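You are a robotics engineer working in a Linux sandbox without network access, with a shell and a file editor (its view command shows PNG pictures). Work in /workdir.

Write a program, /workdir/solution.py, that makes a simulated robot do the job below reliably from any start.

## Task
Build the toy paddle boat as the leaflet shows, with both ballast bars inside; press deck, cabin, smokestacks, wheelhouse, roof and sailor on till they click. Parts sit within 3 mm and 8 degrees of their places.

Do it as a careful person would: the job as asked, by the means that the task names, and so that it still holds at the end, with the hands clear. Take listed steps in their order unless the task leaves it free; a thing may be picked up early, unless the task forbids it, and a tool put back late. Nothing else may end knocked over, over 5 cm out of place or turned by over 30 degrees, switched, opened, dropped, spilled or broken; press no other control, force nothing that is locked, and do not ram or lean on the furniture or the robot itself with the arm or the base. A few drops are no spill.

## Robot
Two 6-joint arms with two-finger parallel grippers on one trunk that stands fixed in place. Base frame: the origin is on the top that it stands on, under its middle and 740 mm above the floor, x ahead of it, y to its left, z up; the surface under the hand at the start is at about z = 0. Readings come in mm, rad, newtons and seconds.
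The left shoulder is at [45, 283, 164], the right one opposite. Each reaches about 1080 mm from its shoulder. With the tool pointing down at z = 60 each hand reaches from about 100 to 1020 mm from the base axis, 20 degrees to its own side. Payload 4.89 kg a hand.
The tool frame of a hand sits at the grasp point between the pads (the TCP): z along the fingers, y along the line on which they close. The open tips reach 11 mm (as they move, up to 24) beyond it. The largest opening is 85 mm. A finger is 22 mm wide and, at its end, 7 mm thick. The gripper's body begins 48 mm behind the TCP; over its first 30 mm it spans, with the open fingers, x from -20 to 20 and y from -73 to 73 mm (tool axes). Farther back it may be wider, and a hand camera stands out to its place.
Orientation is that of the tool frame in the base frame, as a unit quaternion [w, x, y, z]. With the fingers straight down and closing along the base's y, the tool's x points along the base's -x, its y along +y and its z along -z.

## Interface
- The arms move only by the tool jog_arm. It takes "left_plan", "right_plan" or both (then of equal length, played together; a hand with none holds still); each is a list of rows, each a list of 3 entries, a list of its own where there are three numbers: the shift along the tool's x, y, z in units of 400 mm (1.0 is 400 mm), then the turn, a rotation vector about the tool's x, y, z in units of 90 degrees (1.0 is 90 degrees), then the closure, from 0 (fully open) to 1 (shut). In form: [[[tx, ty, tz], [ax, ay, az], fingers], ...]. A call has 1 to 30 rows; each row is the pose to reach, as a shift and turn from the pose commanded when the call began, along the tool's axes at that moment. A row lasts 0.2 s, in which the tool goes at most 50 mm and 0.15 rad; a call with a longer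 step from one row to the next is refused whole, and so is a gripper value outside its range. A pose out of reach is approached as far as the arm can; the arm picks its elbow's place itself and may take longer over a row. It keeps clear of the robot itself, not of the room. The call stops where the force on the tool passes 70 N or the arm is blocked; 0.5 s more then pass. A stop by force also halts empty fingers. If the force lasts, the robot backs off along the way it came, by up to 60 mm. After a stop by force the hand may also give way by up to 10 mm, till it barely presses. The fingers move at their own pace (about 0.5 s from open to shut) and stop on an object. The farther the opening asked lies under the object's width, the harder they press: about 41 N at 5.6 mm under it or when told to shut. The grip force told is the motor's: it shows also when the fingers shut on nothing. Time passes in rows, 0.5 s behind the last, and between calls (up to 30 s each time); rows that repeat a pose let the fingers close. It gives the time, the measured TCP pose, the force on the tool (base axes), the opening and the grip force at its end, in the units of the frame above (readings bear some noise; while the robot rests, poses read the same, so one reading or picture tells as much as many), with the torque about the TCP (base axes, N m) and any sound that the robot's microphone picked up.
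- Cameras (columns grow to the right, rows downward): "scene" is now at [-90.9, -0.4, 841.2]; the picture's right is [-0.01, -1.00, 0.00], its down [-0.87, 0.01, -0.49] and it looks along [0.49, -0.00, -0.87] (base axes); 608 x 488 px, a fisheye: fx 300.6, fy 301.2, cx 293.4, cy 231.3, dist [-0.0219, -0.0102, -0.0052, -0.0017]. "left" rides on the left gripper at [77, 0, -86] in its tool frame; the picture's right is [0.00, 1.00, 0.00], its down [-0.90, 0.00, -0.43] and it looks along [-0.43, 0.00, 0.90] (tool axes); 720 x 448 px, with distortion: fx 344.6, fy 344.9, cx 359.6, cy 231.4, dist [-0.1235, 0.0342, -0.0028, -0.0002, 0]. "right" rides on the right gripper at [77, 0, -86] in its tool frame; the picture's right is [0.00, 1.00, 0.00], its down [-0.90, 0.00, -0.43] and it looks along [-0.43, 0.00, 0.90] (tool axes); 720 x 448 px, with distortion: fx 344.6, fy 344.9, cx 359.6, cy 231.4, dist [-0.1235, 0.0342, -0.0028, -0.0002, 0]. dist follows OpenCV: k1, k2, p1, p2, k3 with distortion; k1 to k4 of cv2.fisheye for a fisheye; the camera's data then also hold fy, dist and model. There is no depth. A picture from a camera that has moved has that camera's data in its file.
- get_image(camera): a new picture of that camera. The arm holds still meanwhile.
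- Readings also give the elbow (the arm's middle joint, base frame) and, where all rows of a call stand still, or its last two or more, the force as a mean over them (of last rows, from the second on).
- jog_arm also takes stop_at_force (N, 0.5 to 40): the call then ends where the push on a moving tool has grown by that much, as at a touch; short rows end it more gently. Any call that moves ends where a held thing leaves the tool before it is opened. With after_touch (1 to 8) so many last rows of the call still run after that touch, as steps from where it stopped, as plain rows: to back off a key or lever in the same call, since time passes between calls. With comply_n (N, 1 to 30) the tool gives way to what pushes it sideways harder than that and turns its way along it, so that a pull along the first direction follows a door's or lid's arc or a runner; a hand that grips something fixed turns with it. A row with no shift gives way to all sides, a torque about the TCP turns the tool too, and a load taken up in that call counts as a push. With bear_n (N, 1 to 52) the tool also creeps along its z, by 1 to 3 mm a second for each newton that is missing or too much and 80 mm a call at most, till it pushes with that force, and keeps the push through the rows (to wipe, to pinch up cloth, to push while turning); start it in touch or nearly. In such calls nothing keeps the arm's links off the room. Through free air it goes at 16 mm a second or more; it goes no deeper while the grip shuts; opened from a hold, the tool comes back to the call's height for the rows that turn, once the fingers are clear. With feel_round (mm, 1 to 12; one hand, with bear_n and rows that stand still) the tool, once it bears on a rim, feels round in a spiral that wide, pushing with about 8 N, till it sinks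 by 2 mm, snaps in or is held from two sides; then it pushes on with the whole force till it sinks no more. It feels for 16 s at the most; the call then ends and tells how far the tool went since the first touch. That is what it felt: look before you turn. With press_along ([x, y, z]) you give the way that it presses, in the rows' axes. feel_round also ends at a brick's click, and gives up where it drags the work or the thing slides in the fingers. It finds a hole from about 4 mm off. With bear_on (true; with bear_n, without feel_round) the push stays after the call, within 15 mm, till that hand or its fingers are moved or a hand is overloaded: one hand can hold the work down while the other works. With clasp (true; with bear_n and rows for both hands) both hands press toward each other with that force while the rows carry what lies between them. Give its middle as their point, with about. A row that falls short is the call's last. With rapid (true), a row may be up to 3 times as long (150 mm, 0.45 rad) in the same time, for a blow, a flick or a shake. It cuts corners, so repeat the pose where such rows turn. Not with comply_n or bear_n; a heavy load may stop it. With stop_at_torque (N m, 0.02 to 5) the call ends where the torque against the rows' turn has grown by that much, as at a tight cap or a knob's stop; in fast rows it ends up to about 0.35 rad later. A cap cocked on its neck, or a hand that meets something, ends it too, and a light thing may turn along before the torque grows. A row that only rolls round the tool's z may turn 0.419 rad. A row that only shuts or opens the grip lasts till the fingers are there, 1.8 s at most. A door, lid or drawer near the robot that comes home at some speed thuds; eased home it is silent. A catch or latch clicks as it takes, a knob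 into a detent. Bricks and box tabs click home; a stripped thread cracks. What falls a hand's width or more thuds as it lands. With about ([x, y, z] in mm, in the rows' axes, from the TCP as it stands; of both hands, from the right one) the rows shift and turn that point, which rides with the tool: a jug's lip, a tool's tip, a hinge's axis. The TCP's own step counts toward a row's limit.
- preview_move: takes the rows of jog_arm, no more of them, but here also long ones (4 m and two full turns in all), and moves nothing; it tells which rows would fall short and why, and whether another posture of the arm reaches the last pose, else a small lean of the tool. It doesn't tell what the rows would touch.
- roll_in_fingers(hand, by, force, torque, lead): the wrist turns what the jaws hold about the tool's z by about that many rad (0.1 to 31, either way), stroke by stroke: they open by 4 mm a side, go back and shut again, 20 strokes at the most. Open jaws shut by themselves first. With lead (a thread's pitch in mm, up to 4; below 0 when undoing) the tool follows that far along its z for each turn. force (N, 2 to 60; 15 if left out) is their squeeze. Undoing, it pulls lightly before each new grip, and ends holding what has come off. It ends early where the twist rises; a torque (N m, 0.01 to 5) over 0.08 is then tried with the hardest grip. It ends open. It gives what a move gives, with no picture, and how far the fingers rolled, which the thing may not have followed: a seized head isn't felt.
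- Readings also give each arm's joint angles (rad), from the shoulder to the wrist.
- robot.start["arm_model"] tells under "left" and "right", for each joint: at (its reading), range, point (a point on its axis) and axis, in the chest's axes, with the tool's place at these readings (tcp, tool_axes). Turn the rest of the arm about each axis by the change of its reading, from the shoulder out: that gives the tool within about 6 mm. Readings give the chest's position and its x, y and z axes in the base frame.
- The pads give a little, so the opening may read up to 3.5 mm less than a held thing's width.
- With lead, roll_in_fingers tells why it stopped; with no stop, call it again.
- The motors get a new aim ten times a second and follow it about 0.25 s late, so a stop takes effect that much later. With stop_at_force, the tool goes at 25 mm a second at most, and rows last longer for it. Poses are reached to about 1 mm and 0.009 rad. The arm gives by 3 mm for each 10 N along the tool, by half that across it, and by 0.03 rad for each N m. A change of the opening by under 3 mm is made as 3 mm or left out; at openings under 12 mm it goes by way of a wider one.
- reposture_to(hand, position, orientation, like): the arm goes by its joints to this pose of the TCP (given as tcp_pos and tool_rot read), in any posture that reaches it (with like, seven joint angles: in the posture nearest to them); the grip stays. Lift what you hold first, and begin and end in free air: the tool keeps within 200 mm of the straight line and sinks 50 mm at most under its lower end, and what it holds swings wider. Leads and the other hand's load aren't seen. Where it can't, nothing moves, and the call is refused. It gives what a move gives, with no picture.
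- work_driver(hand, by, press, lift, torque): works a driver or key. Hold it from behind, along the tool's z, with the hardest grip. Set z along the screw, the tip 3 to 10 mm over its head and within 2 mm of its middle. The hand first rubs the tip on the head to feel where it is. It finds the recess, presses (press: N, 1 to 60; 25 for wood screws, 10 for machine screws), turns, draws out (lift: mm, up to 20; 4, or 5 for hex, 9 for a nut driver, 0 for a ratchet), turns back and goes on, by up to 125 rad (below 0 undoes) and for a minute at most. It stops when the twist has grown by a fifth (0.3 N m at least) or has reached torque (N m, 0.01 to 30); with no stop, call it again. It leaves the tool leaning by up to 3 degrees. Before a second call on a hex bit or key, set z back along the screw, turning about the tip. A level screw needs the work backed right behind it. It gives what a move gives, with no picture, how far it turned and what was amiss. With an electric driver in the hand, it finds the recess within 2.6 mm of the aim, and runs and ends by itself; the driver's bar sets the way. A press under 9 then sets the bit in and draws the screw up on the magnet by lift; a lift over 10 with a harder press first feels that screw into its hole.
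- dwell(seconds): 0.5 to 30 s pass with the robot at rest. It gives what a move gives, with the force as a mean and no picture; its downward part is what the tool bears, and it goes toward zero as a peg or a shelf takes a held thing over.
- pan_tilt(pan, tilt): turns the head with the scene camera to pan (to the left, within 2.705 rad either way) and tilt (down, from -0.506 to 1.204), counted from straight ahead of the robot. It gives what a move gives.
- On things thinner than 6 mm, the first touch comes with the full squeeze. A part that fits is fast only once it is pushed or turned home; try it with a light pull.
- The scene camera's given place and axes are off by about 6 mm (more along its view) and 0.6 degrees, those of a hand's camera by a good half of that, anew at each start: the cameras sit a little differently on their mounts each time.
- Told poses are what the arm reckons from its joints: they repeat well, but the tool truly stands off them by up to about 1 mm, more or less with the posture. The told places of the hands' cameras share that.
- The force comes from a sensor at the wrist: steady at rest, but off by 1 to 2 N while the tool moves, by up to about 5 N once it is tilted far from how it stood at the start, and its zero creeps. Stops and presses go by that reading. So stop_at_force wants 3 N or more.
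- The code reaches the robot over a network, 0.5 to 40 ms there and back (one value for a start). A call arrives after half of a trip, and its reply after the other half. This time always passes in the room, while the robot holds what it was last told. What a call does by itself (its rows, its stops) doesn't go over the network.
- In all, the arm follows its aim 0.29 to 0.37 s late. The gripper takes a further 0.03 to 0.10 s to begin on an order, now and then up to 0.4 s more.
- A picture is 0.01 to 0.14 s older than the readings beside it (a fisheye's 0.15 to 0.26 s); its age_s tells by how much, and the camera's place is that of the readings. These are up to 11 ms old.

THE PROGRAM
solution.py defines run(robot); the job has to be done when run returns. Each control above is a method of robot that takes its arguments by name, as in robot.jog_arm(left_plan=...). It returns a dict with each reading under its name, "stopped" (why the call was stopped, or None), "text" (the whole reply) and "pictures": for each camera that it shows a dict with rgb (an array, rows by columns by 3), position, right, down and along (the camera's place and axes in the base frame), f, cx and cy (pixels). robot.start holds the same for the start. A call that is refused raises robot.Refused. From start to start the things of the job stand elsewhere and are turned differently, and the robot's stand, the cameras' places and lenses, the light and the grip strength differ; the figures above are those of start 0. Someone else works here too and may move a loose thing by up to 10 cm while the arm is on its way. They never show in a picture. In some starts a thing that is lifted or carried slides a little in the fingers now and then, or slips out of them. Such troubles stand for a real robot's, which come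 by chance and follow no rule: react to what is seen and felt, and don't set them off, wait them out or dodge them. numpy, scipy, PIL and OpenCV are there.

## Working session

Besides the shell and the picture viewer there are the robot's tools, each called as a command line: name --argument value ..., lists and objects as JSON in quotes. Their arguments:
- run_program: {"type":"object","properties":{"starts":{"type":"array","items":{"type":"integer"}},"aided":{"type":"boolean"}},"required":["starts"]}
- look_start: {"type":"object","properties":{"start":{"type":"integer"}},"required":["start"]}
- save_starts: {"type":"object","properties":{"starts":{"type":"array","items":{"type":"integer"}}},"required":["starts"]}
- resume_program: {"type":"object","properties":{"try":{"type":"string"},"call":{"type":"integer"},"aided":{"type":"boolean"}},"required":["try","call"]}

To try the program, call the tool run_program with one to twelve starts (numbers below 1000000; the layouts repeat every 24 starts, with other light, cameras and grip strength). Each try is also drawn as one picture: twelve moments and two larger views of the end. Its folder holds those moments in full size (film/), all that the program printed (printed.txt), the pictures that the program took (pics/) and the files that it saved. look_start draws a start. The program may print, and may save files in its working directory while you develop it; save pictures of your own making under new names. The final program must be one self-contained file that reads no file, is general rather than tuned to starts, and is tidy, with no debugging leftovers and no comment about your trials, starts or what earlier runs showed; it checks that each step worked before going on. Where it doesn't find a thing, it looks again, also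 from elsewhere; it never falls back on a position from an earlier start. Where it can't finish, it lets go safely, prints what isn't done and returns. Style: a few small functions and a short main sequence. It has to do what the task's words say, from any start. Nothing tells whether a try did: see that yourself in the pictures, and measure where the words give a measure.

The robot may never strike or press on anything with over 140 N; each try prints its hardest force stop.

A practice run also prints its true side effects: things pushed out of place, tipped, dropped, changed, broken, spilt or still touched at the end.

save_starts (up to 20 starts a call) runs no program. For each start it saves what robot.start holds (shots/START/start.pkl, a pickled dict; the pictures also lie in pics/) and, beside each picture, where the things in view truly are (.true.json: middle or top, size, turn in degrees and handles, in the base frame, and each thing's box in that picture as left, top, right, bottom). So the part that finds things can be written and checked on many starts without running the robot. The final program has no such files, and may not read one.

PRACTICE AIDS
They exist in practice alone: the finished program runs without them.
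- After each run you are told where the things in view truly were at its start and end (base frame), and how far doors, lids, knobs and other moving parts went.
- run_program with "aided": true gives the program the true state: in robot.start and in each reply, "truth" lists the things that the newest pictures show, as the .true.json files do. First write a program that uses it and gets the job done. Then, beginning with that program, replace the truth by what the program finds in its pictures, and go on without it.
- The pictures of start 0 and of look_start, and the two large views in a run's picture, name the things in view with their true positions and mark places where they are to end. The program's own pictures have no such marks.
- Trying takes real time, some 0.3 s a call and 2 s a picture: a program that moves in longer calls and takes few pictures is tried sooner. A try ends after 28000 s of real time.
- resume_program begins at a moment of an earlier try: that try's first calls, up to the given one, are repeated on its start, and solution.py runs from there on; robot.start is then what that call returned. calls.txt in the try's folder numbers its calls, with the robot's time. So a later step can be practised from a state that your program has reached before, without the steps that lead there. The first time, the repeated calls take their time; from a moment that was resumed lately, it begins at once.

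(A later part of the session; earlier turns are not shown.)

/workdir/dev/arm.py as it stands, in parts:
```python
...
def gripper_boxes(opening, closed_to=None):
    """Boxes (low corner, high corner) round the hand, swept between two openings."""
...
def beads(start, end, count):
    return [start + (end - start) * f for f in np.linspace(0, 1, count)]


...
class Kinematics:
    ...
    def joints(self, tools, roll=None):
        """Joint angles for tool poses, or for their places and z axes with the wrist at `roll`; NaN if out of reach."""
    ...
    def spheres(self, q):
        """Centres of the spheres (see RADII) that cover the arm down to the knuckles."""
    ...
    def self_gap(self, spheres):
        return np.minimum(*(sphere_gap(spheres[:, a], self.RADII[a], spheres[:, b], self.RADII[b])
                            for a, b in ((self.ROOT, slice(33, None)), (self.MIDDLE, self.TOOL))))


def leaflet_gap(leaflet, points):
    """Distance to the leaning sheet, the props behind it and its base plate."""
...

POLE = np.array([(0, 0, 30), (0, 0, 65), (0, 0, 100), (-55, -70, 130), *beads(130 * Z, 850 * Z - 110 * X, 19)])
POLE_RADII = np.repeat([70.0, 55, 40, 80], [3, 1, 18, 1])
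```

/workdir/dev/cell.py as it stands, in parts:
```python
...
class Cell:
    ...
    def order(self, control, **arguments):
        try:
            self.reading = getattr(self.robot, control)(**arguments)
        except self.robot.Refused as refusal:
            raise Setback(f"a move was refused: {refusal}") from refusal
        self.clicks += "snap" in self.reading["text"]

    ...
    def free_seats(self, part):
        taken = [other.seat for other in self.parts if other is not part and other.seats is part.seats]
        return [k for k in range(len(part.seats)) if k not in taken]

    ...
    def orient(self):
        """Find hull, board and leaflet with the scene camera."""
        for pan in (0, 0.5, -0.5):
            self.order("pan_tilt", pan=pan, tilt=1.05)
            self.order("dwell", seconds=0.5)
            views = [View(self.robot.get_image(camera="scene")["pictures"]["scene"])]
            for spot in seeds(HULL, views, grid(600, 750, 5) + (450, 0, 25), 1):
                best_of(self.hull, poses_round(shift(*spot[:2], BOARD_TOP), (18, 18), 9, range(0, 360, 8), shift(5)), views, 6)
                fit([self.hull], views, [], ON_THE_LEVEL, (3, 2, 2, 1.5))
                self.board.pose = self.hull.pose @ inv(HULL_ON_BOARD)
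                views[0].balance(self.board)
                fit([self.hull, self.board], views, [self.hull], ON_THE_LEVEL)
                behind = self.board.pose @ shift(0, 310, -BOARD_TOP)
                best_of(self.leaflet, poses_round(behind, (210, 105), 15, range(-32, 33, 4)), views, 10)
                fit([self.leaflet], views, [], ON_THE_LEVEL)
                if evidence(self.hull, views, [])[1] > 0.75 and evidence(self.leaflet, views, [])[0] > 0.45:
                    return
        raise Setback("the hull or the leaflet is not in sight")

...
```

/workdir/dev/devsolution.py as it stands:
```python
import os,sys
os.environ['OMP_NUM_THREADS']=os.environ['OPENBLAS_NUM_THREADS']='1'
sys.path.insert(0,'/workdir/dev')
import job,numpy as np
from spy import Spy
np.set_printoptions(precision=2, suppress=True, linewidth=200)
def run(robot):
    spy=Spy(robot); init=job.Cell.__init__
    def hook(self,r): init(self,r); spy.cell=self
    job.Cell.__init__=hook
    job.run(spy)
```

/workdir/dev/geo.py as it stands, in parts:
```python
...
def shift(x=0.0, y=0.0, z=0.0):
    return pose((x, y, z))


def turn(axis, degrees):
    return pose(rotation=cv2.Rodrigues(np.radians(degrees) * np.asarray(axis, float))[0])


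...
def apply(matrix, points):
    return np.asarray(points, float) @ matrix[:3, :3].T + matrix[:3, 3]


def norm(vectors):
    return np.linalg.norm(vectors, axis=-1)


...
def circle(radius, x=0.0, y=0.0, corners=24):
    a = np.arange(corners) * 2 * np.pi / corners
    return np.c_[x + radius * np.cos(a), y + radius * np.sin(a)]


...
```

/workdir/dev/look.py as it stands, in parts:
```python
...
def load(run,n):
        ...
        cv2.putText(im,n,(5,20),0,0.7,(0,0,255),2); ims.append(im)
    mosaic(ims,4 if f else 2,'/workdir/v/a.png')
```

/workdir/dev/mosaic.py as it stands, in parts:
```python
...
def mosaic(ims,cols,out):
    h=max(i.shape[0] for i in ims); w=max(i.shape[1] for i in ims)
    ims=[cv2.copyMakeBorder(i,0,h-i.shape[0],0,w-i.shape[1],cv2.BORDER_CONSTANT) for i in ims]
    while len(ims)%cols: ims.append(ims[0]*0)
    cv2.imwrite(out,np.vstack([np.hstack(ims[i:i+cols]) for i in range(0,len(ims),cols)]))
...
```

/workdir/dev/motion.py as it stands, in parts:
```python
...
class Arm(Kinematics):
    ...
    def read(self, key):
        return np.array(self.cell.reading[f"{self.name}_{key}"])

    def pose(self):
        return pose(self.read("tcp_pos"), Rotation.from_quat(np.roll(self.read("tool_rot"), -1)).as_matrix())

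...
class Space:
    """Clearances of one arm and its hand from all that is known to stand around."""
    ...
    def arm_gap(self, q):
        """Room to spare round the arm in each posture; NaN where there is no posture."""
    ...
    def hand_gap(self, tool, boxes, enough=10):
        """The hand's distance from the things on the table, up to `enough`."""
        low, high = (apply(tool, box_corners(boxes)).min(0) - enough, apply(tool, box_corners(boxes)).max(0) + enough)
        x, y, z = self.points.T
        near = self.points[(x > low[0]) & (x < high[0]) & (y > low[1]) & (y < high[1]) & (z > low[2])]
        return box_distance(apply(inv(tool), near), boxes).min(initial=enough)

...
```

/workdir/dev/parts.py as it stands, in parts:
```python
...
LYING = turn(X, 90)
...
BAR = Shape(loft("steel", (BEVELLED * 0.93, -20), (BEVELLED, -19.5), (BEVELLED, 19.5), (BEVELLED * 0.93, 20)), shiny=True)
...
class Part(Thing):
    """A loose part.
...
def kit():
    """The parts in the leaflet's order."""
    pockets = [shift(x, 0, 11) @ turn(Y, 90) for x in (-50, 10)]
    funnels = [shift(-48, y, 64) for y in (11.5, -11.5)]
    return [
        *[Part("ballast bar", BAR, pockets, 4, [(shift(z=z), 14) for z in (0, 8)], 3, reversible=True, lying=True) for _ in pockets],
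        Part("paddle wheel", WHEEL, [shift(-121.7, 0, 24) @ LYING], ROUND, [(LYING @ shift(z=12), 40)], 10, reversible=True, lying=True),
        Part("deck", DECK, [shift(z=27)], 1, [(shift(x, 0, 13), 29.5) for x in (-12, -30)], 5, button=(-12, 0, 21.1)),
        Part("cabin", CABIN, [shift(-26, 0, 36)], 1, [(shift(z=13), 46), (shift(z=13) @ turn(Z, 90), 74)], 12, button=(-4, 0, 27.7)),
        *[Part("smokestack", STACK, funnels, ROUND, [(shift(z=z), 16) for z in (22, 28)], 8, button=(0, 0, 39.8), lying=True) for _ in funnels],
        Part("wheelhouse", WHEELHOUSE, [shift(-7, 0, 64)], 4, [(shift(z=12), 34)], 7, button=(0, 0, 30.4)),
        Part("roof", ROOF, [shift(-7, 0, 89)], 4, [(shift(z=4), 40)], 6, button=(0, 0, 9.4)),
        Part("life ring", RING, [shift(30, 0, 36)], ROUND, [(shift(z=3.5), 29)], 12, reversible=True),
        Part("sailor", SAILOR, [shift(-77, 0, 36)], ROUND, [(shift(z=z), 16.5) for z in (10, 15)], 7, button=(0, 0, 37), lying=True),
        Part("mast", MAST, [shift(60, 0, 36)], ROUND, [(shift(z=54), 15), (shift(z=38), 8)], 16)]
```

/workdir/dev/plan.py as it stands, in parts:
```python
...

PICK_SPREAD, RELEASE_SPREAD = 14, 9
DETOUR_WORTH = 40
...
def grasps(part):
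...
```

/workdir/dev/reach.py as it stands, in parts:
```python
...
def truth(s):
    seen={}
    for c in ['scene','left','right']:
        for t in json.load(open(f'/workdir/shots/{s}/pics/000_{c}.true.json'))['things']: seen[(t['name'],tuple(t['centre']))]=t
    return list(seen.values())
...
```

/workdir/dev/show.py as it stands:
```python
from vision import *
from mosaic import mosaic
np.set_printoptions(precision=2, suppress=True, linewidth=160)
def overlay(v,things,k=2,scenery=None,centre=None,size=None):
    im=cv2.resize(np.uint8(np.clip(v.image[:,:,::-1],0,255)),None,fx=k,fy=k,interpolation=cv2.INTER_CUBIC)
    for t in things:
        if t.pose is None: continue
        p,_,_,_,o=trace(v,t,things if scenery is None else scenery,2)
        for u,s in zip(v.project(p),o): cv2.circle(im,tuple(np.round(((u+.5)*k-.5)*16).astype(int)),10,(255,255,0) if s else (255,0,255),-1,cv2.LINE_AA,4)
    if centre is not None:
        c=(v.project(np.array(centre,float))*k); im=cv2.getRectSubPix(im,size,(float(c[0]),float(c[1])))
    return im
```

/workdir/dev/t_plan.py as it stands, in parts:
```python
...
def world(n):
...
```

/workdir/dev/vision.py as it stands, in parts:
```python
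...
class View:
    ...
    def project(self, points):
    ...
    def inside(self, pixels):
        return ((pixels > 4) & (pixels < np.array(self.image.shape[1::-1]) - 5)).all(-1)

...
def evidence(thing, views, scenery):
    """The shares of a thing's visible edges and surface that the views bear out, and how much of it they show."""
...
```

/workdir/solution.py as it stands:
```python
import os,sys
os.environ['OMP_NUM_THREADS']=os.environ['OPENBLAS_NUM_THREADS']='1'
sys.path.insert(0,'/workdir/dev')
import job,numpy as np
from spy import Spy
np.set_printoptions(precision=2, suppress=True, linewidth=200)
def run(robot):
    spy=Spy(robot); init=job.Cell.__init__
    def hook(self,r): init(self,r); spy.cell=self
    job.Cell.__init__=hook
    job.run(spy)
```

```bash
cd /workdir/dev; export OMP_NUM_THREADS=1 OPENBLAS_NUM_THREADS=1
(for n in 1 2 3 4 5 6 7 8 9 10 11; do python t_plan2.py $n 2>&1 | tail -1; done > /tmp/p1.txt &) 
cat > t_dbg.py <<'E'
from t_plan import *
cell=world(12); p=cell.parts[3]
for q in cell.parts[:3]: k=cell.free_seats(q)[0]; q.seat=k; q.pose=cell.hull.pose@q.seats[k]
print(p.pose, cell.hull.pose, cell.leaflet.pose)
for arm in cell.arms:
    sp=Space(cell,arm,[p])
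    for g in grasps(p):
        tool=p.pose@g.tool
        if tool[2,2]>-0.5: continue
        q=arm.joints(tool)
        if np.isnan(q).any(): print(arm.name,'noIK',tool[:3,3],tool[:3,2]); continue
        S=arm.spheres(q); R=arm.RADII
        d=norm(S[0][:,None]-POLE[None])-R[:,None]-POLE_RADII; i,j=np.unravel_index(d.argmin(),d.shape)
        print(arm.name,tool[:3,3],tool[:3,2],'gap',sp.arm_gap(q),'pole',round(d.min()),i,j,'self',arm.self_gap(S),'leaf',round((leaflet_gap(cell.leaflet.pose,S)-R).min()),'hand',round(float(sp.hand_gap(tool,gripper_boxes(g.width+14,g.width))),1))
E
python t_dbg.py | head -70; sleep 150; cat /tmp/p1.txt
```

```text
[[   0.7   -0.7    0.    60.3]
 [   0.7    0.7    0.  -102.7]
 [   0.     0.     1.     9. ]
 [   0.     0.     0.     1. ]] [[  0.7  -0.7   0.  278.1]
 [  0.7   0.7   0.   51.1]
 [  0.    0.    1.    9. ]
 [  0.    0.    0.    1. ]] [[  0.6  -0.8   0.  151. ]
 [  0.8   0.6   0.  244. ]
 [  0.    0.    1.    0. ]
 [  0.    0.    0.    1. ]]
left [  51.8 -111.2   43.8] [ 0.  0. -1.] gap [-33.7] pole -34 38 8 self [45.6] leaf 33 hand 10.0
left [  51.8 -111.2   43.8] [ 0.  0. -1.] gap [-33.7] pole -34 38 8 self [45.6] leaf 33 hand 10.0
left [  51.8 -111.2   45.8] [ 0.  0. -1.] gap [-33.8] pole -34 38 8 self [45.6] leaf 33 hand 10.0
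left [  51.8 -111.2   45.8] [ 0.  0. -1.] gap [-33.8] pole -34 38 8 self [45.6] leaf 33 hand 10.0
left [  51.8 -111.2   47.8] [ 0.  0. -1.] gap [-33.9] pole -34 38 8 self [45.6] leaf 33 hand 10.0
left [  51.8 -111.2   47.8] [ 0.  0. -1.] gap [-33.9] pole -34 38 8 self [45.6] leaf 33 hand 10.0
left [  51.8 -111.2   49.8] [ 0.  0. -1.] gap [-33.8] pole -34 38 8 self [45.6] leaf 33 hand 10.0
left [  51.8 -111.2   49.8] [ 0.  0. -1.] gap [-33.8] pole -34 38 8 self [45.6] leaf 33 hand 10.0
left [  56.2 -106.8   45. ] [-0.2 -0.2 -1. ] gap [-26.5] pole -26 50 2 self [45.6] leaf 33 hand 10.0
left [  56.2 -106.8   45. ] [-0.2 -0.2 -1. ] gap [-26.5] pole -26 49 2 self [45.6] leaf 33 hand 10.0
left [  56.5 -106.5   46.9] [-0.2 -0.2 -1. ] gap [-26.1] pole -26 50 2 self [45.6] leaf 33 hand 10.0
left [  56.5 -106.5   46.9] [-0.2 -0.2 -1. ] gap [-26.1] pole -26 49 2 self [45.6] leaf 33 hand 10.0
left [  56.9 -106.1   48.8] [-0.2 -0.2 -1. ] gap [-26.3] pole -26 52 2 self [45.6] leaf 33 hand 10.0
left [  56.9 -106.1   48.8] [-0.2 -0.2 -1. ] gap [-26.3] pole -26 51 2 self [45.6] leaf 33 hand 10.0
left [  60.9 -102.1   44.3] [-0.4 -0.4 -0.9] gap [-29.6] pole -30 50 2 self [45.6] leaf 33 hand 10.0
left [  60.9 -102.1   44.3] [-0.4 -0.4 -0.9] gap [-29.6] pole -30 49 2 self [45.6] leaf 33 hand 10.0
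left [  61.6 -101.4   46. ] [-0.4 -0.4 -0.9] gap [-29.2] pole -29 50 2 self [45.6] leaf 33 hand 10.0
left [  61.6 -101.4   46. ] [-0.4 -0.4 -0.9] gap [-29.2] pole -29 49 2 self [45.6] leaf 33 hand 10.0
left [  42.7 -120.3   44.3] [ 0.4  0.4 -0.9] gap [-28.3] pole -22 50 3 self [45.6] leaf 33 hand 10.0
left [  42.7 -120.3   44.3] [ 0.4  0.4 -0.9] gap [-28.3] pole -22 49 3 self [45.6] leaf 33 hand 10.0
left [  42. -121.   46.] [ 0.4  0.4 -0.9] gap [-29.5] pole -23 50 3 self [45.6] leaf 33 hand 10.0
left [  42. -121.   46.] [ 0.4  0.4 -0.9] gap [-29.5] pole -23 49 3 self [45.6] leaf 33 hand 10.0
left [  47.5 -115.5   45. ] [ 0.2  0.2 -1. ] gap [-37.2] pole -37 38 8 self [45.6] leaf 33 hand 10.0
left [  47.5 -115.5   45. ] [ 0.2  0.2 -1. ] gap [-37.2] pole -37 38 8 self [45.6] leaf 33 hand 10.0
left [  47.1 -115.9   46.9] [ 0.2  0.2 -1. ] gap [-36.6] pole -37 38 8 self [45.6] leaf 33 hand 10.0
left [  47.1 -115.9   46.9] [ 0.2  0.2 -1. ] gap [-36.6] pole -37 38 8 self [45.6] leaf 33 hand 10.0
left [  46.7 -116.3   48.8] [ 0.2  0.2 -1. ] gap [-35.9] pole -36 38 8 self [45.6] leaf 33 hand 10.0
left [  46.7 -116.3   48.8] [ 0.2  0.2 -1. ] gap [-35.9] pole -36 38 8 self [45.6] leaf 33 hand 10.0
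left [  39.1 -123.9   43.8] [ 0.  0. -1.] gap [-42.7] pole -43 38 8 self [45.6] leaf 33 hand 10.0
left [  39.1 -123.9   43.8] [ 0.  0. -1.] gap [-42.7] pole -43 38 8 self [45.6] leaf 33 hand 10.0
left [  39.1 -123.9   45.8] [ 0.  0. -1.] gap [-42.9] pole -43 38 8 self [45.6] leaf 33 hand 10.0
left [  39.1 -123.9   45.8] [ 0.  0. -1.] gap [-42.9] pole -43 38 8 self [45.6] leaf 33 hand 10.0
left [  39.1 -123.9   47.8] [ 0.  0. -1.] gap [-42.9] pole -43 38 8 self [45.6] leaf 33 hand 10.0
left [  39.1 -123.9   47.8] [ 0.  0. -1.] gap [-42.9] pole -43 38 8 self [45.6] leaf 33 hand 10.0
left [  39.1 -123.9   49.8] [ 0.  0. -1.] gap [-42.9] pole -43 38 8 self [45.6] leaf 33 hand 10.0
left [  39.1 -123.9   49.8] [ 0.  0. -1.] gap [-42.9] pole -43 38 8 self [45.6] leaf 33 hand 10.0
left [  43.4 -119.6   45. ] [-0.2 -0.2 -1. ] gap [-20.2] pole -20 50 2 self [45.6] leaf 33 hand 10.0
left [  43.4 -119.6   45. ] [-0.2 -0.2 -1. ] gap [-20.2] pole -20 49 2 self [45.6] leaf 33 hand 10.0
left [  43.8 -119.2   46.9] [-0.2 -0.2 -1. ] gap [-20.] pole -20 50 2 self [45.6] leaf 33 hand 10.0
left [  43.8 -119.2   46.9] [-0.2 -0.2 -1. ] gap [-20.] pole -20 49 2 self [45.6] leaf 33 hand 10.0
left [  44.2 -118.8   48.8] [-0.2 -0.2 -1. ] gap [-19.7] pole -20 50 2 self [45.6] leaf 33 hand 10.0
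left [  44.2 -118.8   48.8] [-0.2 -0.2 -1. ] gap [-19.7] pole -20 49 2 self [45.6] leaf 33 hand 10.0
left [  48.2 -114.8   44.3] [-0.4 -0.4 -0.9] gap [-29.4] pole -29 50 2 self [45.6] leaf 32 hand 10.0
left [  48.2 -114.8   44.3] [-0.4 -0.4 -0.9] gap [-29.4] pole -29 49 2 self [45.6] leaf 32 hand 10.0
left [  48.9 -114.1   46. ] [-0.4 -0.4 -0.9] gap [-29.3] pole -29 50 2 self [45.6] leaf 33 hand 10.0
left [  48.9 -114.1   46. ] [-0.4 -0.4 -0.9] gap [-29.3] pole -29 49 2 self [45.6] leaf 33 hand 10.0
left [  30.  -133.    44.3] [ 0.4  0.4 -0.9] gap [-34.1] pole -19 50 3 self [45.6] leaf 33 hand 10.0
left [  30.  -133.    44.3] [ 0.4  0.4 -0.9] gap [-34.1] pole -19 49 3 self [45.6] leaf 33 hand 10.0
left [  29.3 -133.7   46. ] [ 0.4  0.4 -0.9] gap [-35.1] pole -19 50 3 self [45.6] leaf 33 hand 10.0
left [  29.3 -133.7   46. ] [ 0.4  0.4 -0.9] gap [-35.1] pole -19 49 3 self [45.6] leaf 33 hand 10.0
left [  34.7 -128.3   45. ] [ 0.2  0.2 -1. ] gap [-26.4] pole -26 38 8 self [45.6] leaf 33 hand 10.0
left [  34.7 -128.3   45. ] [ 0.2  0.2 -1. ] gap [-26.4] pole -26 38 8 self [45.6] leaf 33 hand 10.0
left [  34.4 -128.6   46.9] [ 0.2  0.2 -1. ] gap [-25.7] pole -26 38 8 self [45.6] leaf 33 hand 10.0
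left [  34.4 -128.6   46.9] [ 0.2  0.2 -1. ] gap [-25.7] pole -26 38 8 self [45.6] leaf 33 hand 10.0
left [  34.  -129.    48.8] [ 0.2  0.2 -1. ] gap [-25.6] pole -26 50 3 self [45.6] leaf 33 hand 10.0
left [  34.  -129.    48.8] [ 0.2  0.2 -1. ] gap [-25.6] pole -26 49 3 self [45.6] leaf 33 hand 10.0
right [  51.8 -111.2   43.8] [ 0.  0. -1.] gap [-17.6] pole -18 52 2 self [45.6] leaf 105 hand 10.0
right [  51.8 -111.2   43.8] [ 0.  0. -1.] gap [-17.6] pole -18 51 2 self [45.6] leaf 98 hand 10.0
right [  51.8 -111.2   45.8] [ 0.  0. -1.] gap [-17.9] pole -18 52 2 self [45.6] leaf 105 hand 10.0
right [  51.8 -111.2   45.8] [ 0.  0. -1.] gap [-17.9] pole -18 51 2 self [45.6] leaf 99 hand 10.0
1 23s yaw 90 cal 1/1 t bar:R10 t bar:R10 wheel:R7 deck:R3 cabin:R7 stack:NONE stack:R31>R4 house:R6 roof:L6  ring:L13 ailor:L31>L7 mast:L7
2 11s yaw 45 cal 4/2 t bar:R10 t bar:R10 wheel:R7 deck:R14 cabin:R12 stack:R7>R23 stack:R24 house:R2 roof:R6  ring:R12 ailor:R29 mast:R7
3 26s yaw 90 cal 1/1 t bar:R17 t bar:R10 wheel:R6 deck:R3 cabin:R8 stack:R6>R24 stack:L30 house:L3 roof:L6  ring:L13 ailor:L27>L7 mast:L7
4 12s yaw 45 cal 2/2 t bar:R10 t bar:R10 wheel:R8 deck:R7 cabin:R7 stack:R6>R23 stack:R26 house:R2 roof:R5  ring:R12 ailor:R29 mast:R7
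5 5s yaw 45 cal 5/2 t bar:R10 t bar:R10 wheel:R7 deck:NONE cabin:R8 stack:R23 stack:R24 house:R2 roof:R11  ring:R12 ailor:R25 mast:R7
6 22s yaw 90 cal 1/1 t bar:R15 t bar:R10 wheel:R6 deck:R3 cabin:R7 stack:R12>R24 stack:L26 house:L3 roof:L6  ring:R12 ailor:R9>R28 mast:R7
7 9s yaw 45 cal 2/2 t bar:R10 t bar:R18 wheel:R8 deck:R7 cabin:R6 stack:R24 stack:R24 house:R2 roof:R12  ring:R12 ailor:R29 mast:R7
8 6s yaw 45 cal 2/2 t bar:R10 t bar:R9 wheel:R8 deck:R18 cabin:R7 stack:R24 stack:R24 house:R2 roof:R5  ring:R12 ailor:R37 mast:R7
9 18s yaw 45 cal 2/2 t bar:R10 t bar:NONE wheel:R7 deck:R14 cabin:R6 stack:R6>R23 stack:R6>R24 house:R2 roof:R6  ring:R12 ailor:R25 mast:R7
10 6s yaw 90 cal 1/1 t bar:R11 t bar:R10 wheel:R6 deck:R3 cabin:R7 stack:R24 stack:L28 house:L2 roof:L5  ring:L12 ailor:R30 mast:R7Exception ignored on flushing sys.stdout:
BrokenPipeError: [Errno 32] Broken pipe
```

View /workdir/shots/12/pics/000_scene.png

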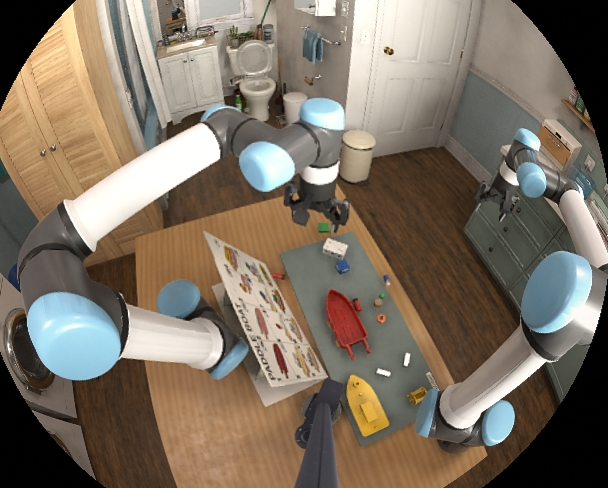

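```bash
cd /workdir/dev; cat /tmp/p1.txt | tail -1; ls ../runs; cat > t_pole.py <<'E'
from look import *
import glob
ims=[]
for f in sorted(glob.glob('/workdir/runs/01[0-2]_start*/v_*.pkl')):
    p=pickle.load(open(f,'rb'))
    if p['cam']=='scene': continue
    v=View(p); px=v.project(np.array([0,0,60.]))
    d=apply(inv(v.pose),[0,0,60.])
    if v.inside(px) and 0<d[2]<450 and abs(d[0])<d[2] and d[1]<0.2*d[2]:
        im=cv2.cvtColor(np.ascontiguousarray(p['rgb']),cv2.COLOR_RGB2BGR)
        for z in (0,50,100,150):
            for q in v.project(np.c_[circle(48),np.full(24,z)]): cv2.circle(im,tuple(int(x) for x in q),1,(0,255,255),-1)
        cv2.putText(im,f[14:],(5,20),0,0.6,(0,0,255),2); ims.append(im); print(f,v.pose[:3,3])
mosaic(ims[:6],3,'/workdir/v/a.png')
E
python t_pole.py
```

```text
10 6s yaw 90 cal 1/1 t bar:R11 t bar:R10 wheel:R6 deck:R3 cabin:R7 stack:R24 stack:L28 house:L2 roof:L5  ring:L12 ailor:R30 mast:R7
002_start1
004_start3
005_start3
006_start19
007_start3
008_start19
009_start19
010_start0
010_start1
010_start10
010_start12
010_start2
010_start22
010_start4
010_start5
010_start6
010_start7
010_start8
010_start9
011_start0
011_start12
012_start1
012_start10
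012_start18
012_start2
012_start22
012_start4
013_start19
014_start10
014_start19
015_start10
/workdir/runs/011_start12/v_002.pkl [342.5 -34.  323.2]
/workdir/runs/011_start12/v_006.pkl [ 124.3 -271.8  420.9]
/workdir/runs/012_start2/v_006.pkl [ 189.7 -210.   421.3]
/workdir/runs/012_start22/v_002.pkl [320.   60.6 323.1]
/workdir/runs/012_start22/v_008.pkl [ 74.4 181.1 421.5]
/workdir/runs/012_start4/v_006.pkl [ 119.4 -210.1  421.2]
```

View /workdir/v/a.png

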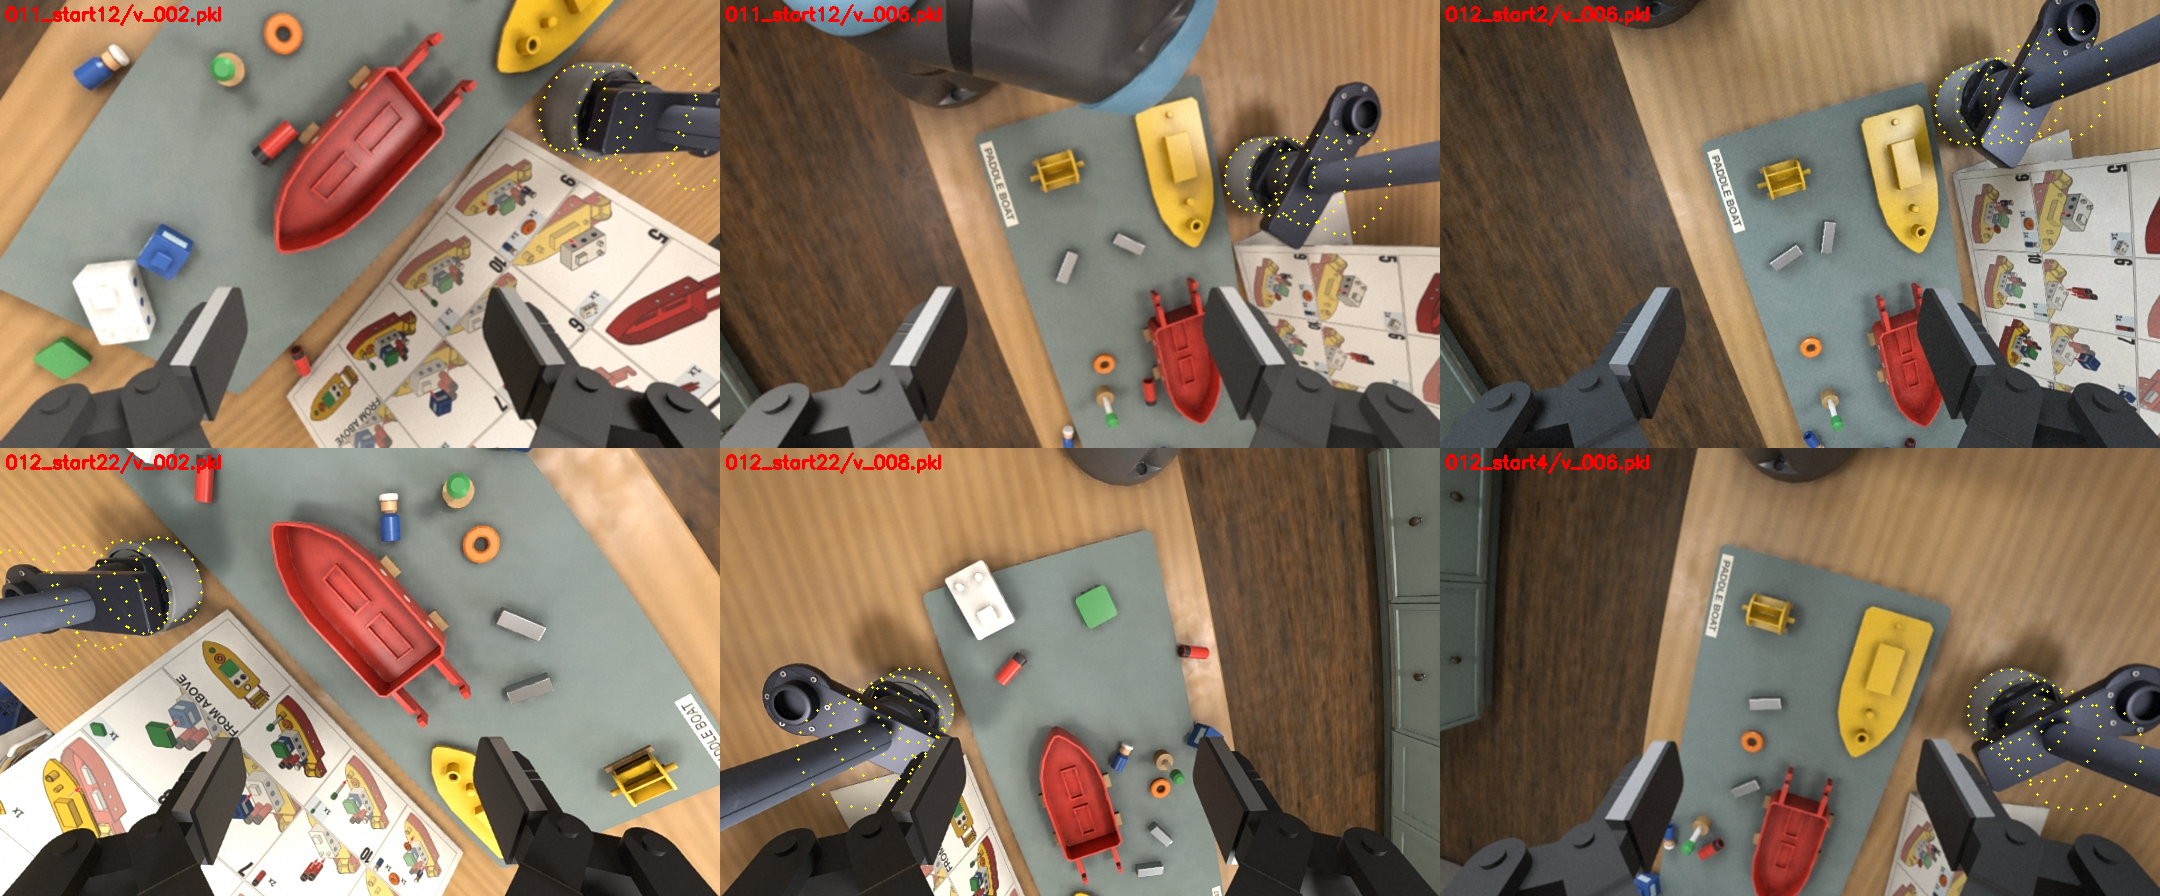

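```bash
cd /workdir/dev; cat > t_pole2.py <<'E'
from look import *
def V(f): return View(pickle.load(open('/workdir/runs/'+f+'.pkl','rb')))
vs=[V(f) for f in ('011_start12/v_002','011_start12/v_006','012_start2/v_006','012_start22/v_002','012_start22/v_008','012_start4/v_006')]
def tri(obs):
    r=least_squares(lambda p:np.concatenate([vs[k].project(p)-px for k,px in obs]),[0,0,100.]); return r.x.round(),r.fun.round()
print('ring',tri([(1,(641,108)),(2,(636,20)),(4,(67,251)),(5,(703,249))]))
print('cornerR',tri([(1,(542,230)),(2,(537,152)),(5,(530,304)),(0,(616,93))]))
print('cornerL',tri([(1,(580,246)),(2,(580,167)),(5,(548,342)),(0,(622,146))]))
print('pole foot',tri([(0,(660,121)),(1,(595,184)),(3,(92,157)),(5,(605,297))]))
print('pole up',[ (k,vs[k].project(np.array([-15,0,250.])).round()) for k in range(6)])
ims=[]
for v in vs:
    c=v.project(np.array([0,0,90.])).astype(int); im=cv2.getRectSubPix(v.image,(240,220),tuple(map(float,c)))
    ims.append(cv2.resize(np.uint8(np.clip((im[...,::-1]/255)**0.6*255,0,255)),None,fx=2.5,fy=2.5,interpolation=cv2.INTER_CUBIC))
mosaic(ims,3,'/workdir/v/a.png')
E
python t_pole2.py; cat /tmp/p1.txt | tail -1
```

```text
ring (array([-86.,  -1., 110.]), array([-1.,  2., -2., -3.,  1., -0.,  2.,  2.]))
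cornerR (array([ 77., -26., 109.]), array([ 3.,  4., -1., -5.,  2.,  2., -3., -2.]))
cornerL (array([ 74.,  12., 125.]), array([ 1.,  5., -5., -2.,  7.,  3., -2., -3.]))
pole foot (array([  8.,  -2., 107.]), array([-1.,  0., -3.,  4., -3., -0.,  2., -3.]))
pole up [(0, array([989., 153.])), (1, array([775., 178.])), (2, array([797.,  25.])), (3, array([-203.,  204.])), (4, array([ 22., 374.])), (5, array([808., 385.]))]
11 25s yaw 90 cal 1/1 t bar:R15 t bar:R10 wheel:R6 deck:R3 cabin:R9 stack:R9>R24 stack:R30 house:L3 roof:L6  ring:L16 ailor:L28>L7 mast:L7
```

View /workdir/v/a.png

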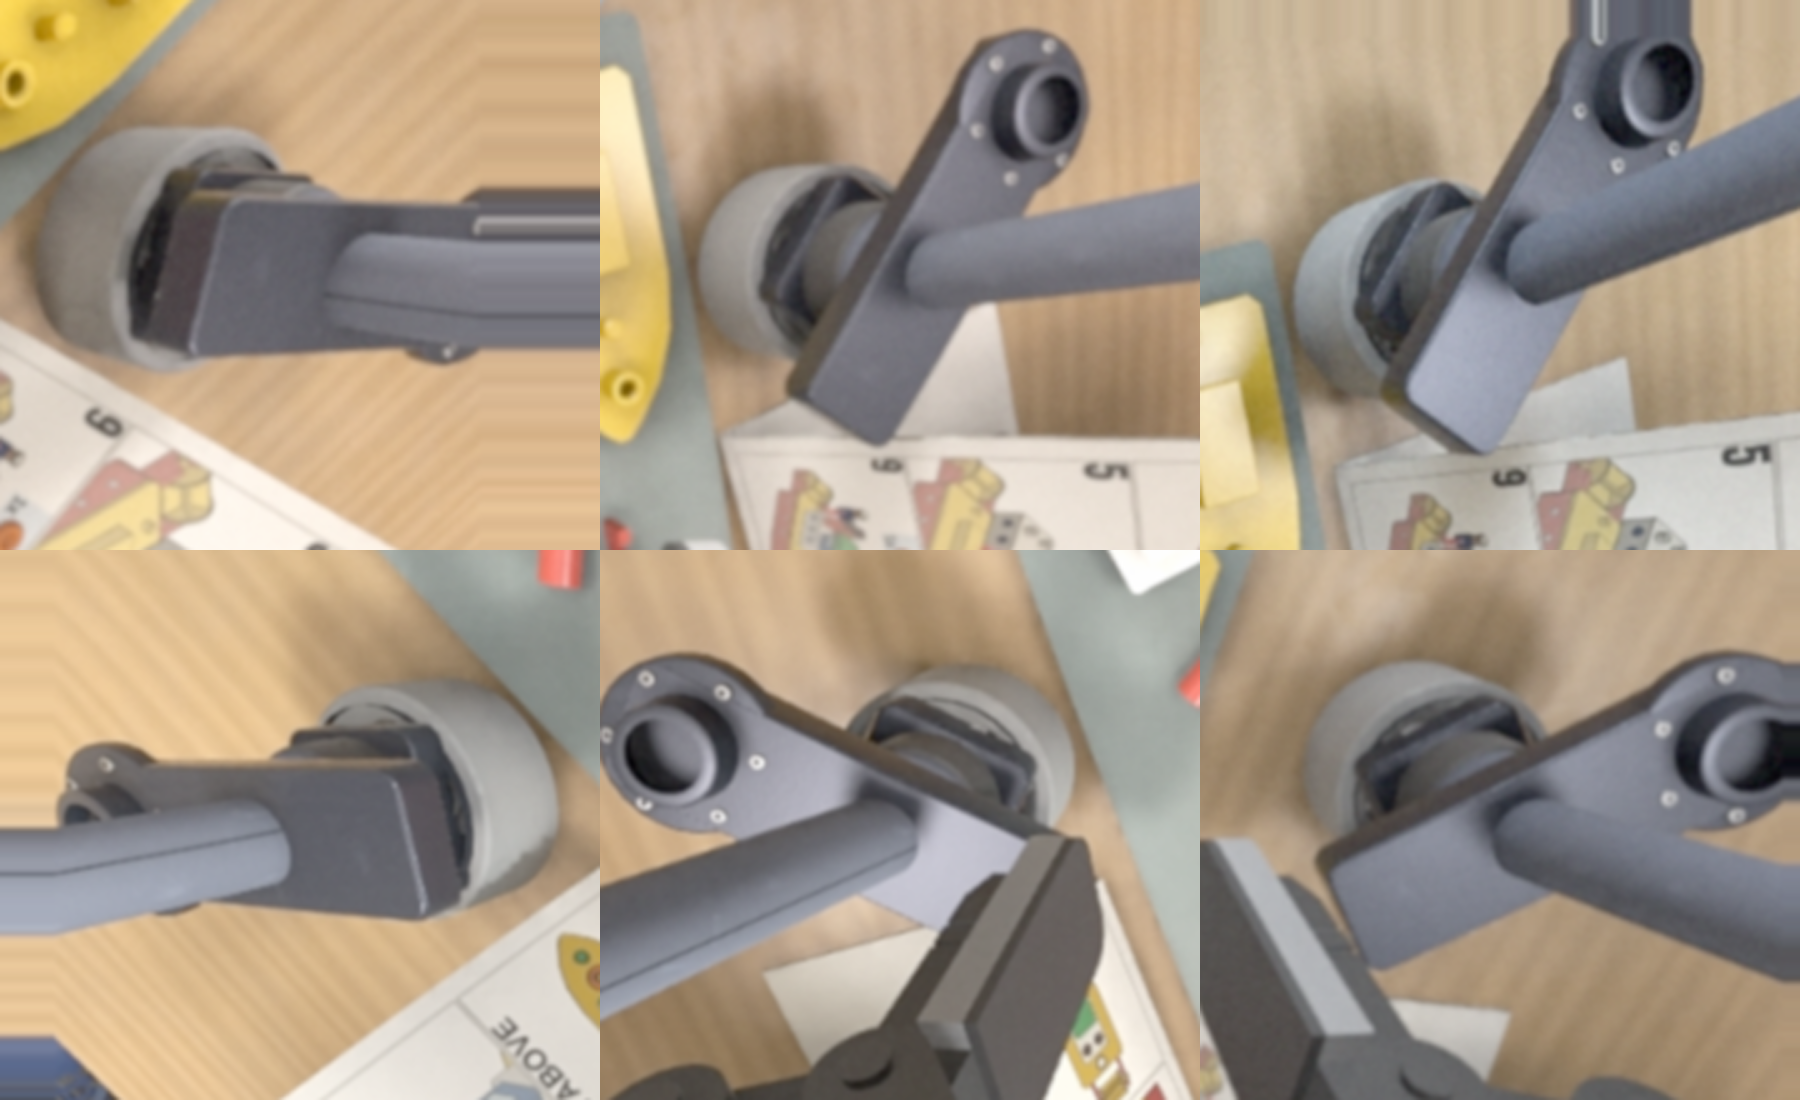

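```bash
cd /workdir/dev; export OMP_NUM_THREADS=1 OPENBLAS_NUM_THREADS=1; python - <<'E'
def sub(path, old, new, count=1):
    s=open(path).read(); assert old in s,(path,old); open(path,'w').write(s.replace(old,new,count))
sub('arm.py','''POLE = np.array([(0, 0, 30), (0, 0, 65), (0, 0, 100), (-55, -70, 130), *beads(130 * Z, 850 * Z - 110 * X, 19)])
POLE_RADII = np.repeat([70.0, 55, 40, 80], [3, 1, 18, 1])''','''POLE = np.array([15 * Z, 65 * Z, *beads(108 * Z + 55 * X, 108 * Z - 90 * X, 6), *beads(130 * Z, 850 * Z - 110 * X, 19)])
POLE_RADII = np.repeat([58.0, 45, 40, 80], [1, 1, 24, 1])''')
sub('cell.py','''evidence(self.leaflet, views, [])[0] > 0.45:
                    return
''','''evidence(self.leaflet, views, [])[0] > 0.45:
                    return self.order("pan_tilt", pan=0, tilt=1.05)
''')
E
python t_plan2.py 12 5 & python t_plan2.py 9 1; wait
python - <<'E'
from reach import truth
for n,k in ((9,'bar'),(1,'stack')):
    for t in truth(n): print(n,t['name'],t['centre'],t['yaw'],t['tilt'])
E
python - <<'E'
import cv2,numpy as np
ims=[cv2.resize(cv2.imread(f'/workdir/shots/{n}/pics/000_scene.png')[150:460,150:460],None,fx=3,fy=3,interpolation=cv2.INTER_CUBIC) for n in (9,1)]
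cv2.imwrite('/workdir/v/a.png',np.hstack(ims))
E
```

```text
12 15s yaw 45 cal 7/2 t bar:R14 t bar:R12 wheel:R9 deck:R10 cabin:R8 stack:R7>R24 stack:R25>R24 house:R2 roof:R6  ring:R12 ailor:R27 mast:R7
9 17s yaw 45 cal 2/2 t bar:R10 t bar:NONE wheel:R7 deck:NONE cabin:R6 stack:R6>R23 stack:R6>R24 house:R2 roof:R6  ring:R12 ailor:R25 mast:R7
5 5s yaw 45 cal 5/2 t bar:R10 t bar:R10 wheel:R7 deck:R11 cabin:R8 stack:R23 stack:R24 house:R2 roof:R11  ring:R12 ailor:R25 mast:R7
1 25s yaw 90 cal 1/1 t bar:R10 t bar:R10 wheel:R7 deck:R3 cabin:R7 stack:NONE stack:R31>R4 house:R6 roof:L6  ring:L13 ailor:L31>L7 mast:L7
9 steel ballast bar [222.0, -78.0, 16.0] -105.0 0
9 steel ballast bar [350.0, 37.0, 16.0] -137.0 0
9 paddle wheel [198.0, -170.0, 28.0] 45.0 90
9 toy life ring [345.0, -64.0, 14.0] -97.0 0
9 boat mast [438.0, 35.0, 42.0] 45.0 0
9 boat deck [132.0, -31.0, 22.0] 45.0 0
9 boat cabin [582.0, 289.0, 27.0] -25.0 0
9 boat smokestack [410.0, 69.0, 17.0] -124.0 90
9 boat smokestack [619.0, 175.0, 17.0] 75.0 90
9 boat wheelhouse [479.0, 106.0, 25.0] -36.0 0
9 wheelhouse roof [682.0, 215.0, 12.0] -12.0 15
9 toy sailor [510.0, 35.0, 17.0] 171.0 90
9 paddle boat leaflet [157.0, 240.0, 133.0] 44.0 0
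9 paddle boat hull [333.0, 107.0, 25.0] 45.0 0
9 paddle boat work board [346.0, 64.0, 13.0] 45.0 0
1 steel ballast bar [657.0, -278.0, 16.0] 17.0 0
1 steel ballast bar [644.0, -234.0, 16.0] 26.0 0
1 paddle wheel [660.0, -380.0, 28.0] 90.0 90
1 toy life ring [657.0, -151.0, 14.0] 104.0 0
1 boat mast [685.0, -65.0, 42.0] 90.0 0
1 boat deck [564.0, -411.0, 22.0] -91.0 0
1 boat cabin [514.0, 216.0, 27.0] -12.0 0
1 boat smokestack [745.0, 54.0, 15.0] 5.0 66
1 boat smokestack [579.0, 192.0, 17.0] -123.0 90
1 boat wheelhouse [643.0, 93.0, 25.0] 69.0 0
1 wheelhouse roof [724.0, 203.0, 14.0] -7.0 0
1 toy sailor [729.0, 90.0, 18.0] -163.0 90
1 paddle boat work board [600.0, -110.0, 13.0] 90.0 0
1 paddle boat hull [560.0, -89.0, 25.0] 90.0 0
1 paddle boat leaflet [293.0, -22.0, 133.0] 81.0 0
```

View /workdir/v/a.png

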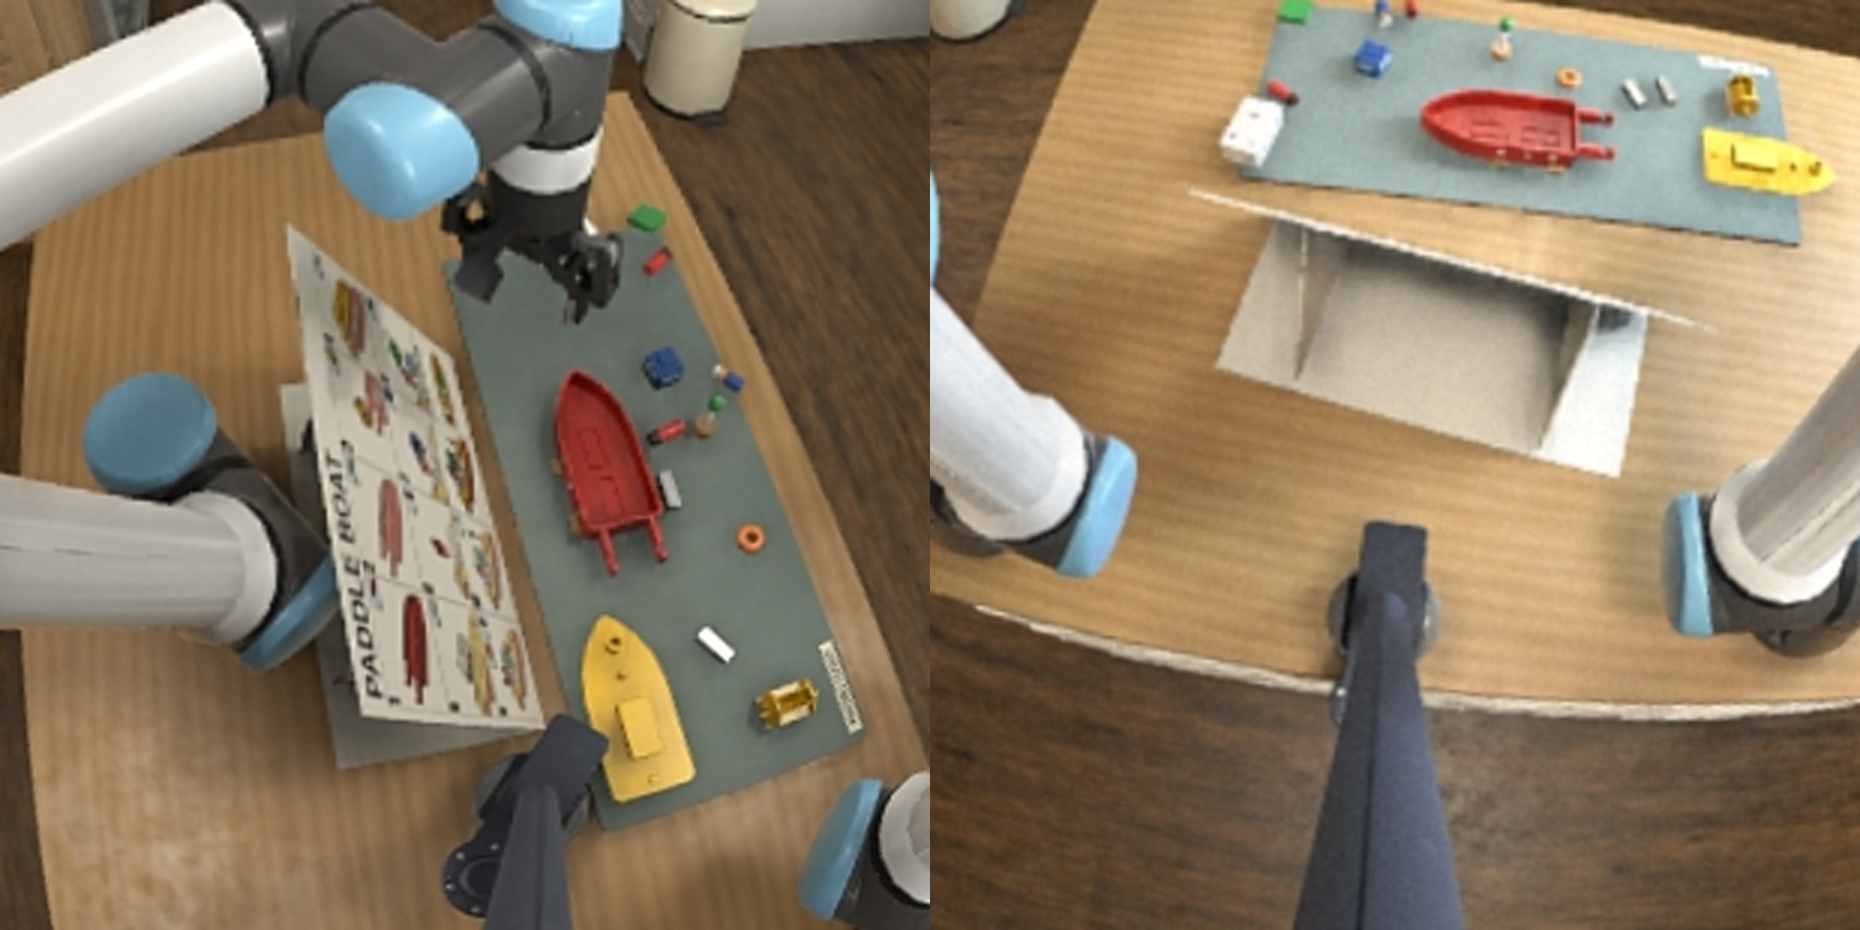

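```bash
cd /workdir/dev; export OMP_NUM_THREADS=1 OPENBLAS_NUM_THREADS=1; python - <<'E'
def sub(path, old, new, count=1):
    s=open(path).read(); assert old in s,(path,old); open(path,'w').write(s.replace(old,new,count))
sub('cell.py','return self.order("pan_tilt", pan=0, tilt=1.05)','return')
sub('parts.py','''        *[Part("ballast bar", BAR, pockets, 4, [(shift(z=z), 14) for z in (0, 8)], 3, reversible=True, lying=True) for _ in pockets],''','''        *[Part("ballast bar", BAR, pockets, 4, bar_pinches, 3, reversible=True, lying=True) for _ in pockets],''')
sub('parts.py','''    funnels =''','''    bar_pinches = [(shift(), 14), (shift(z=8), 14), (LYING, 40), (LYING @ shift(x=5), 40)]
    deck_pinches = [(shift(-12, 0, 13), 29.5), (shift(-30, 0, 13), 29.5), (shift(-26, 0, 13) @ turn(Z, 90), 55.4)]
    funnels =''')
sub('parts.py','[(shift(x, 0, 13), 29.5) for x in (-12, -30)]','deck_pinches')
sub('plan.py','PICK_SPREAD, RELEASE_SPREAD = 14, 9','PICK_SPREAD, RELEASE_SPREAD = 11, 8')
E
python t_plan2.py 12 5 2 & python t_plan2.py 9 1 8; wait; cp devsolution.py ../solution.py
```

```text
12 14s yaw 45 cal 7/2 t bar:R14 t bar:R12 wheel:R9 deck:R11 cabin:R8 stack:R7>R24 stack:R25>R24 house:R2 roof:R6  ring:R12 ailor:R27 mast:R7
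5 6s yaw 45 cal 5/2 t bar:R10 t bar:R10 wheel:R7 deck:R12 cabin:R8 stack:R23 stack:R24 house:R2 roof:R11  ring:R12 ailor:R25 mast:R7
9 23s yaw 45 cal 2/2 t bar:R10 t bar:R15>R10 wheel:R7 deck:R16 cabin:R6 stack:R6>R23 stack:R6>R24 house:R2 roof:R6  ring:R12 ailor:R25 mast:R7
2 11s yaw 45 cal 4/2 t bar:R10 t bar:R10 wheel:R7 deck:R16 cabin:R12 stack:R6>R23 stack:R24 house:R2 roof:R6  ring:R12 ailor:R29 mast:R7
1 31s yaw 90 cal 1/1 t bar:R10 t bar:R10 wheel:R7 deck:R8 cabin:R7 stack:NONE stack:R31>R4 house:R6 roof:L6  ring:L13 ailor:L31>L7 mast:L7
8 7s yaw 45 cal 2/2 t bar:R10 t bar:R9 wheel:R8 deck:R9 cabin:R7 stack:R24 stack:R24 house:R2 roof:R5  ring:R12 ailor:R37 mast:R7
```

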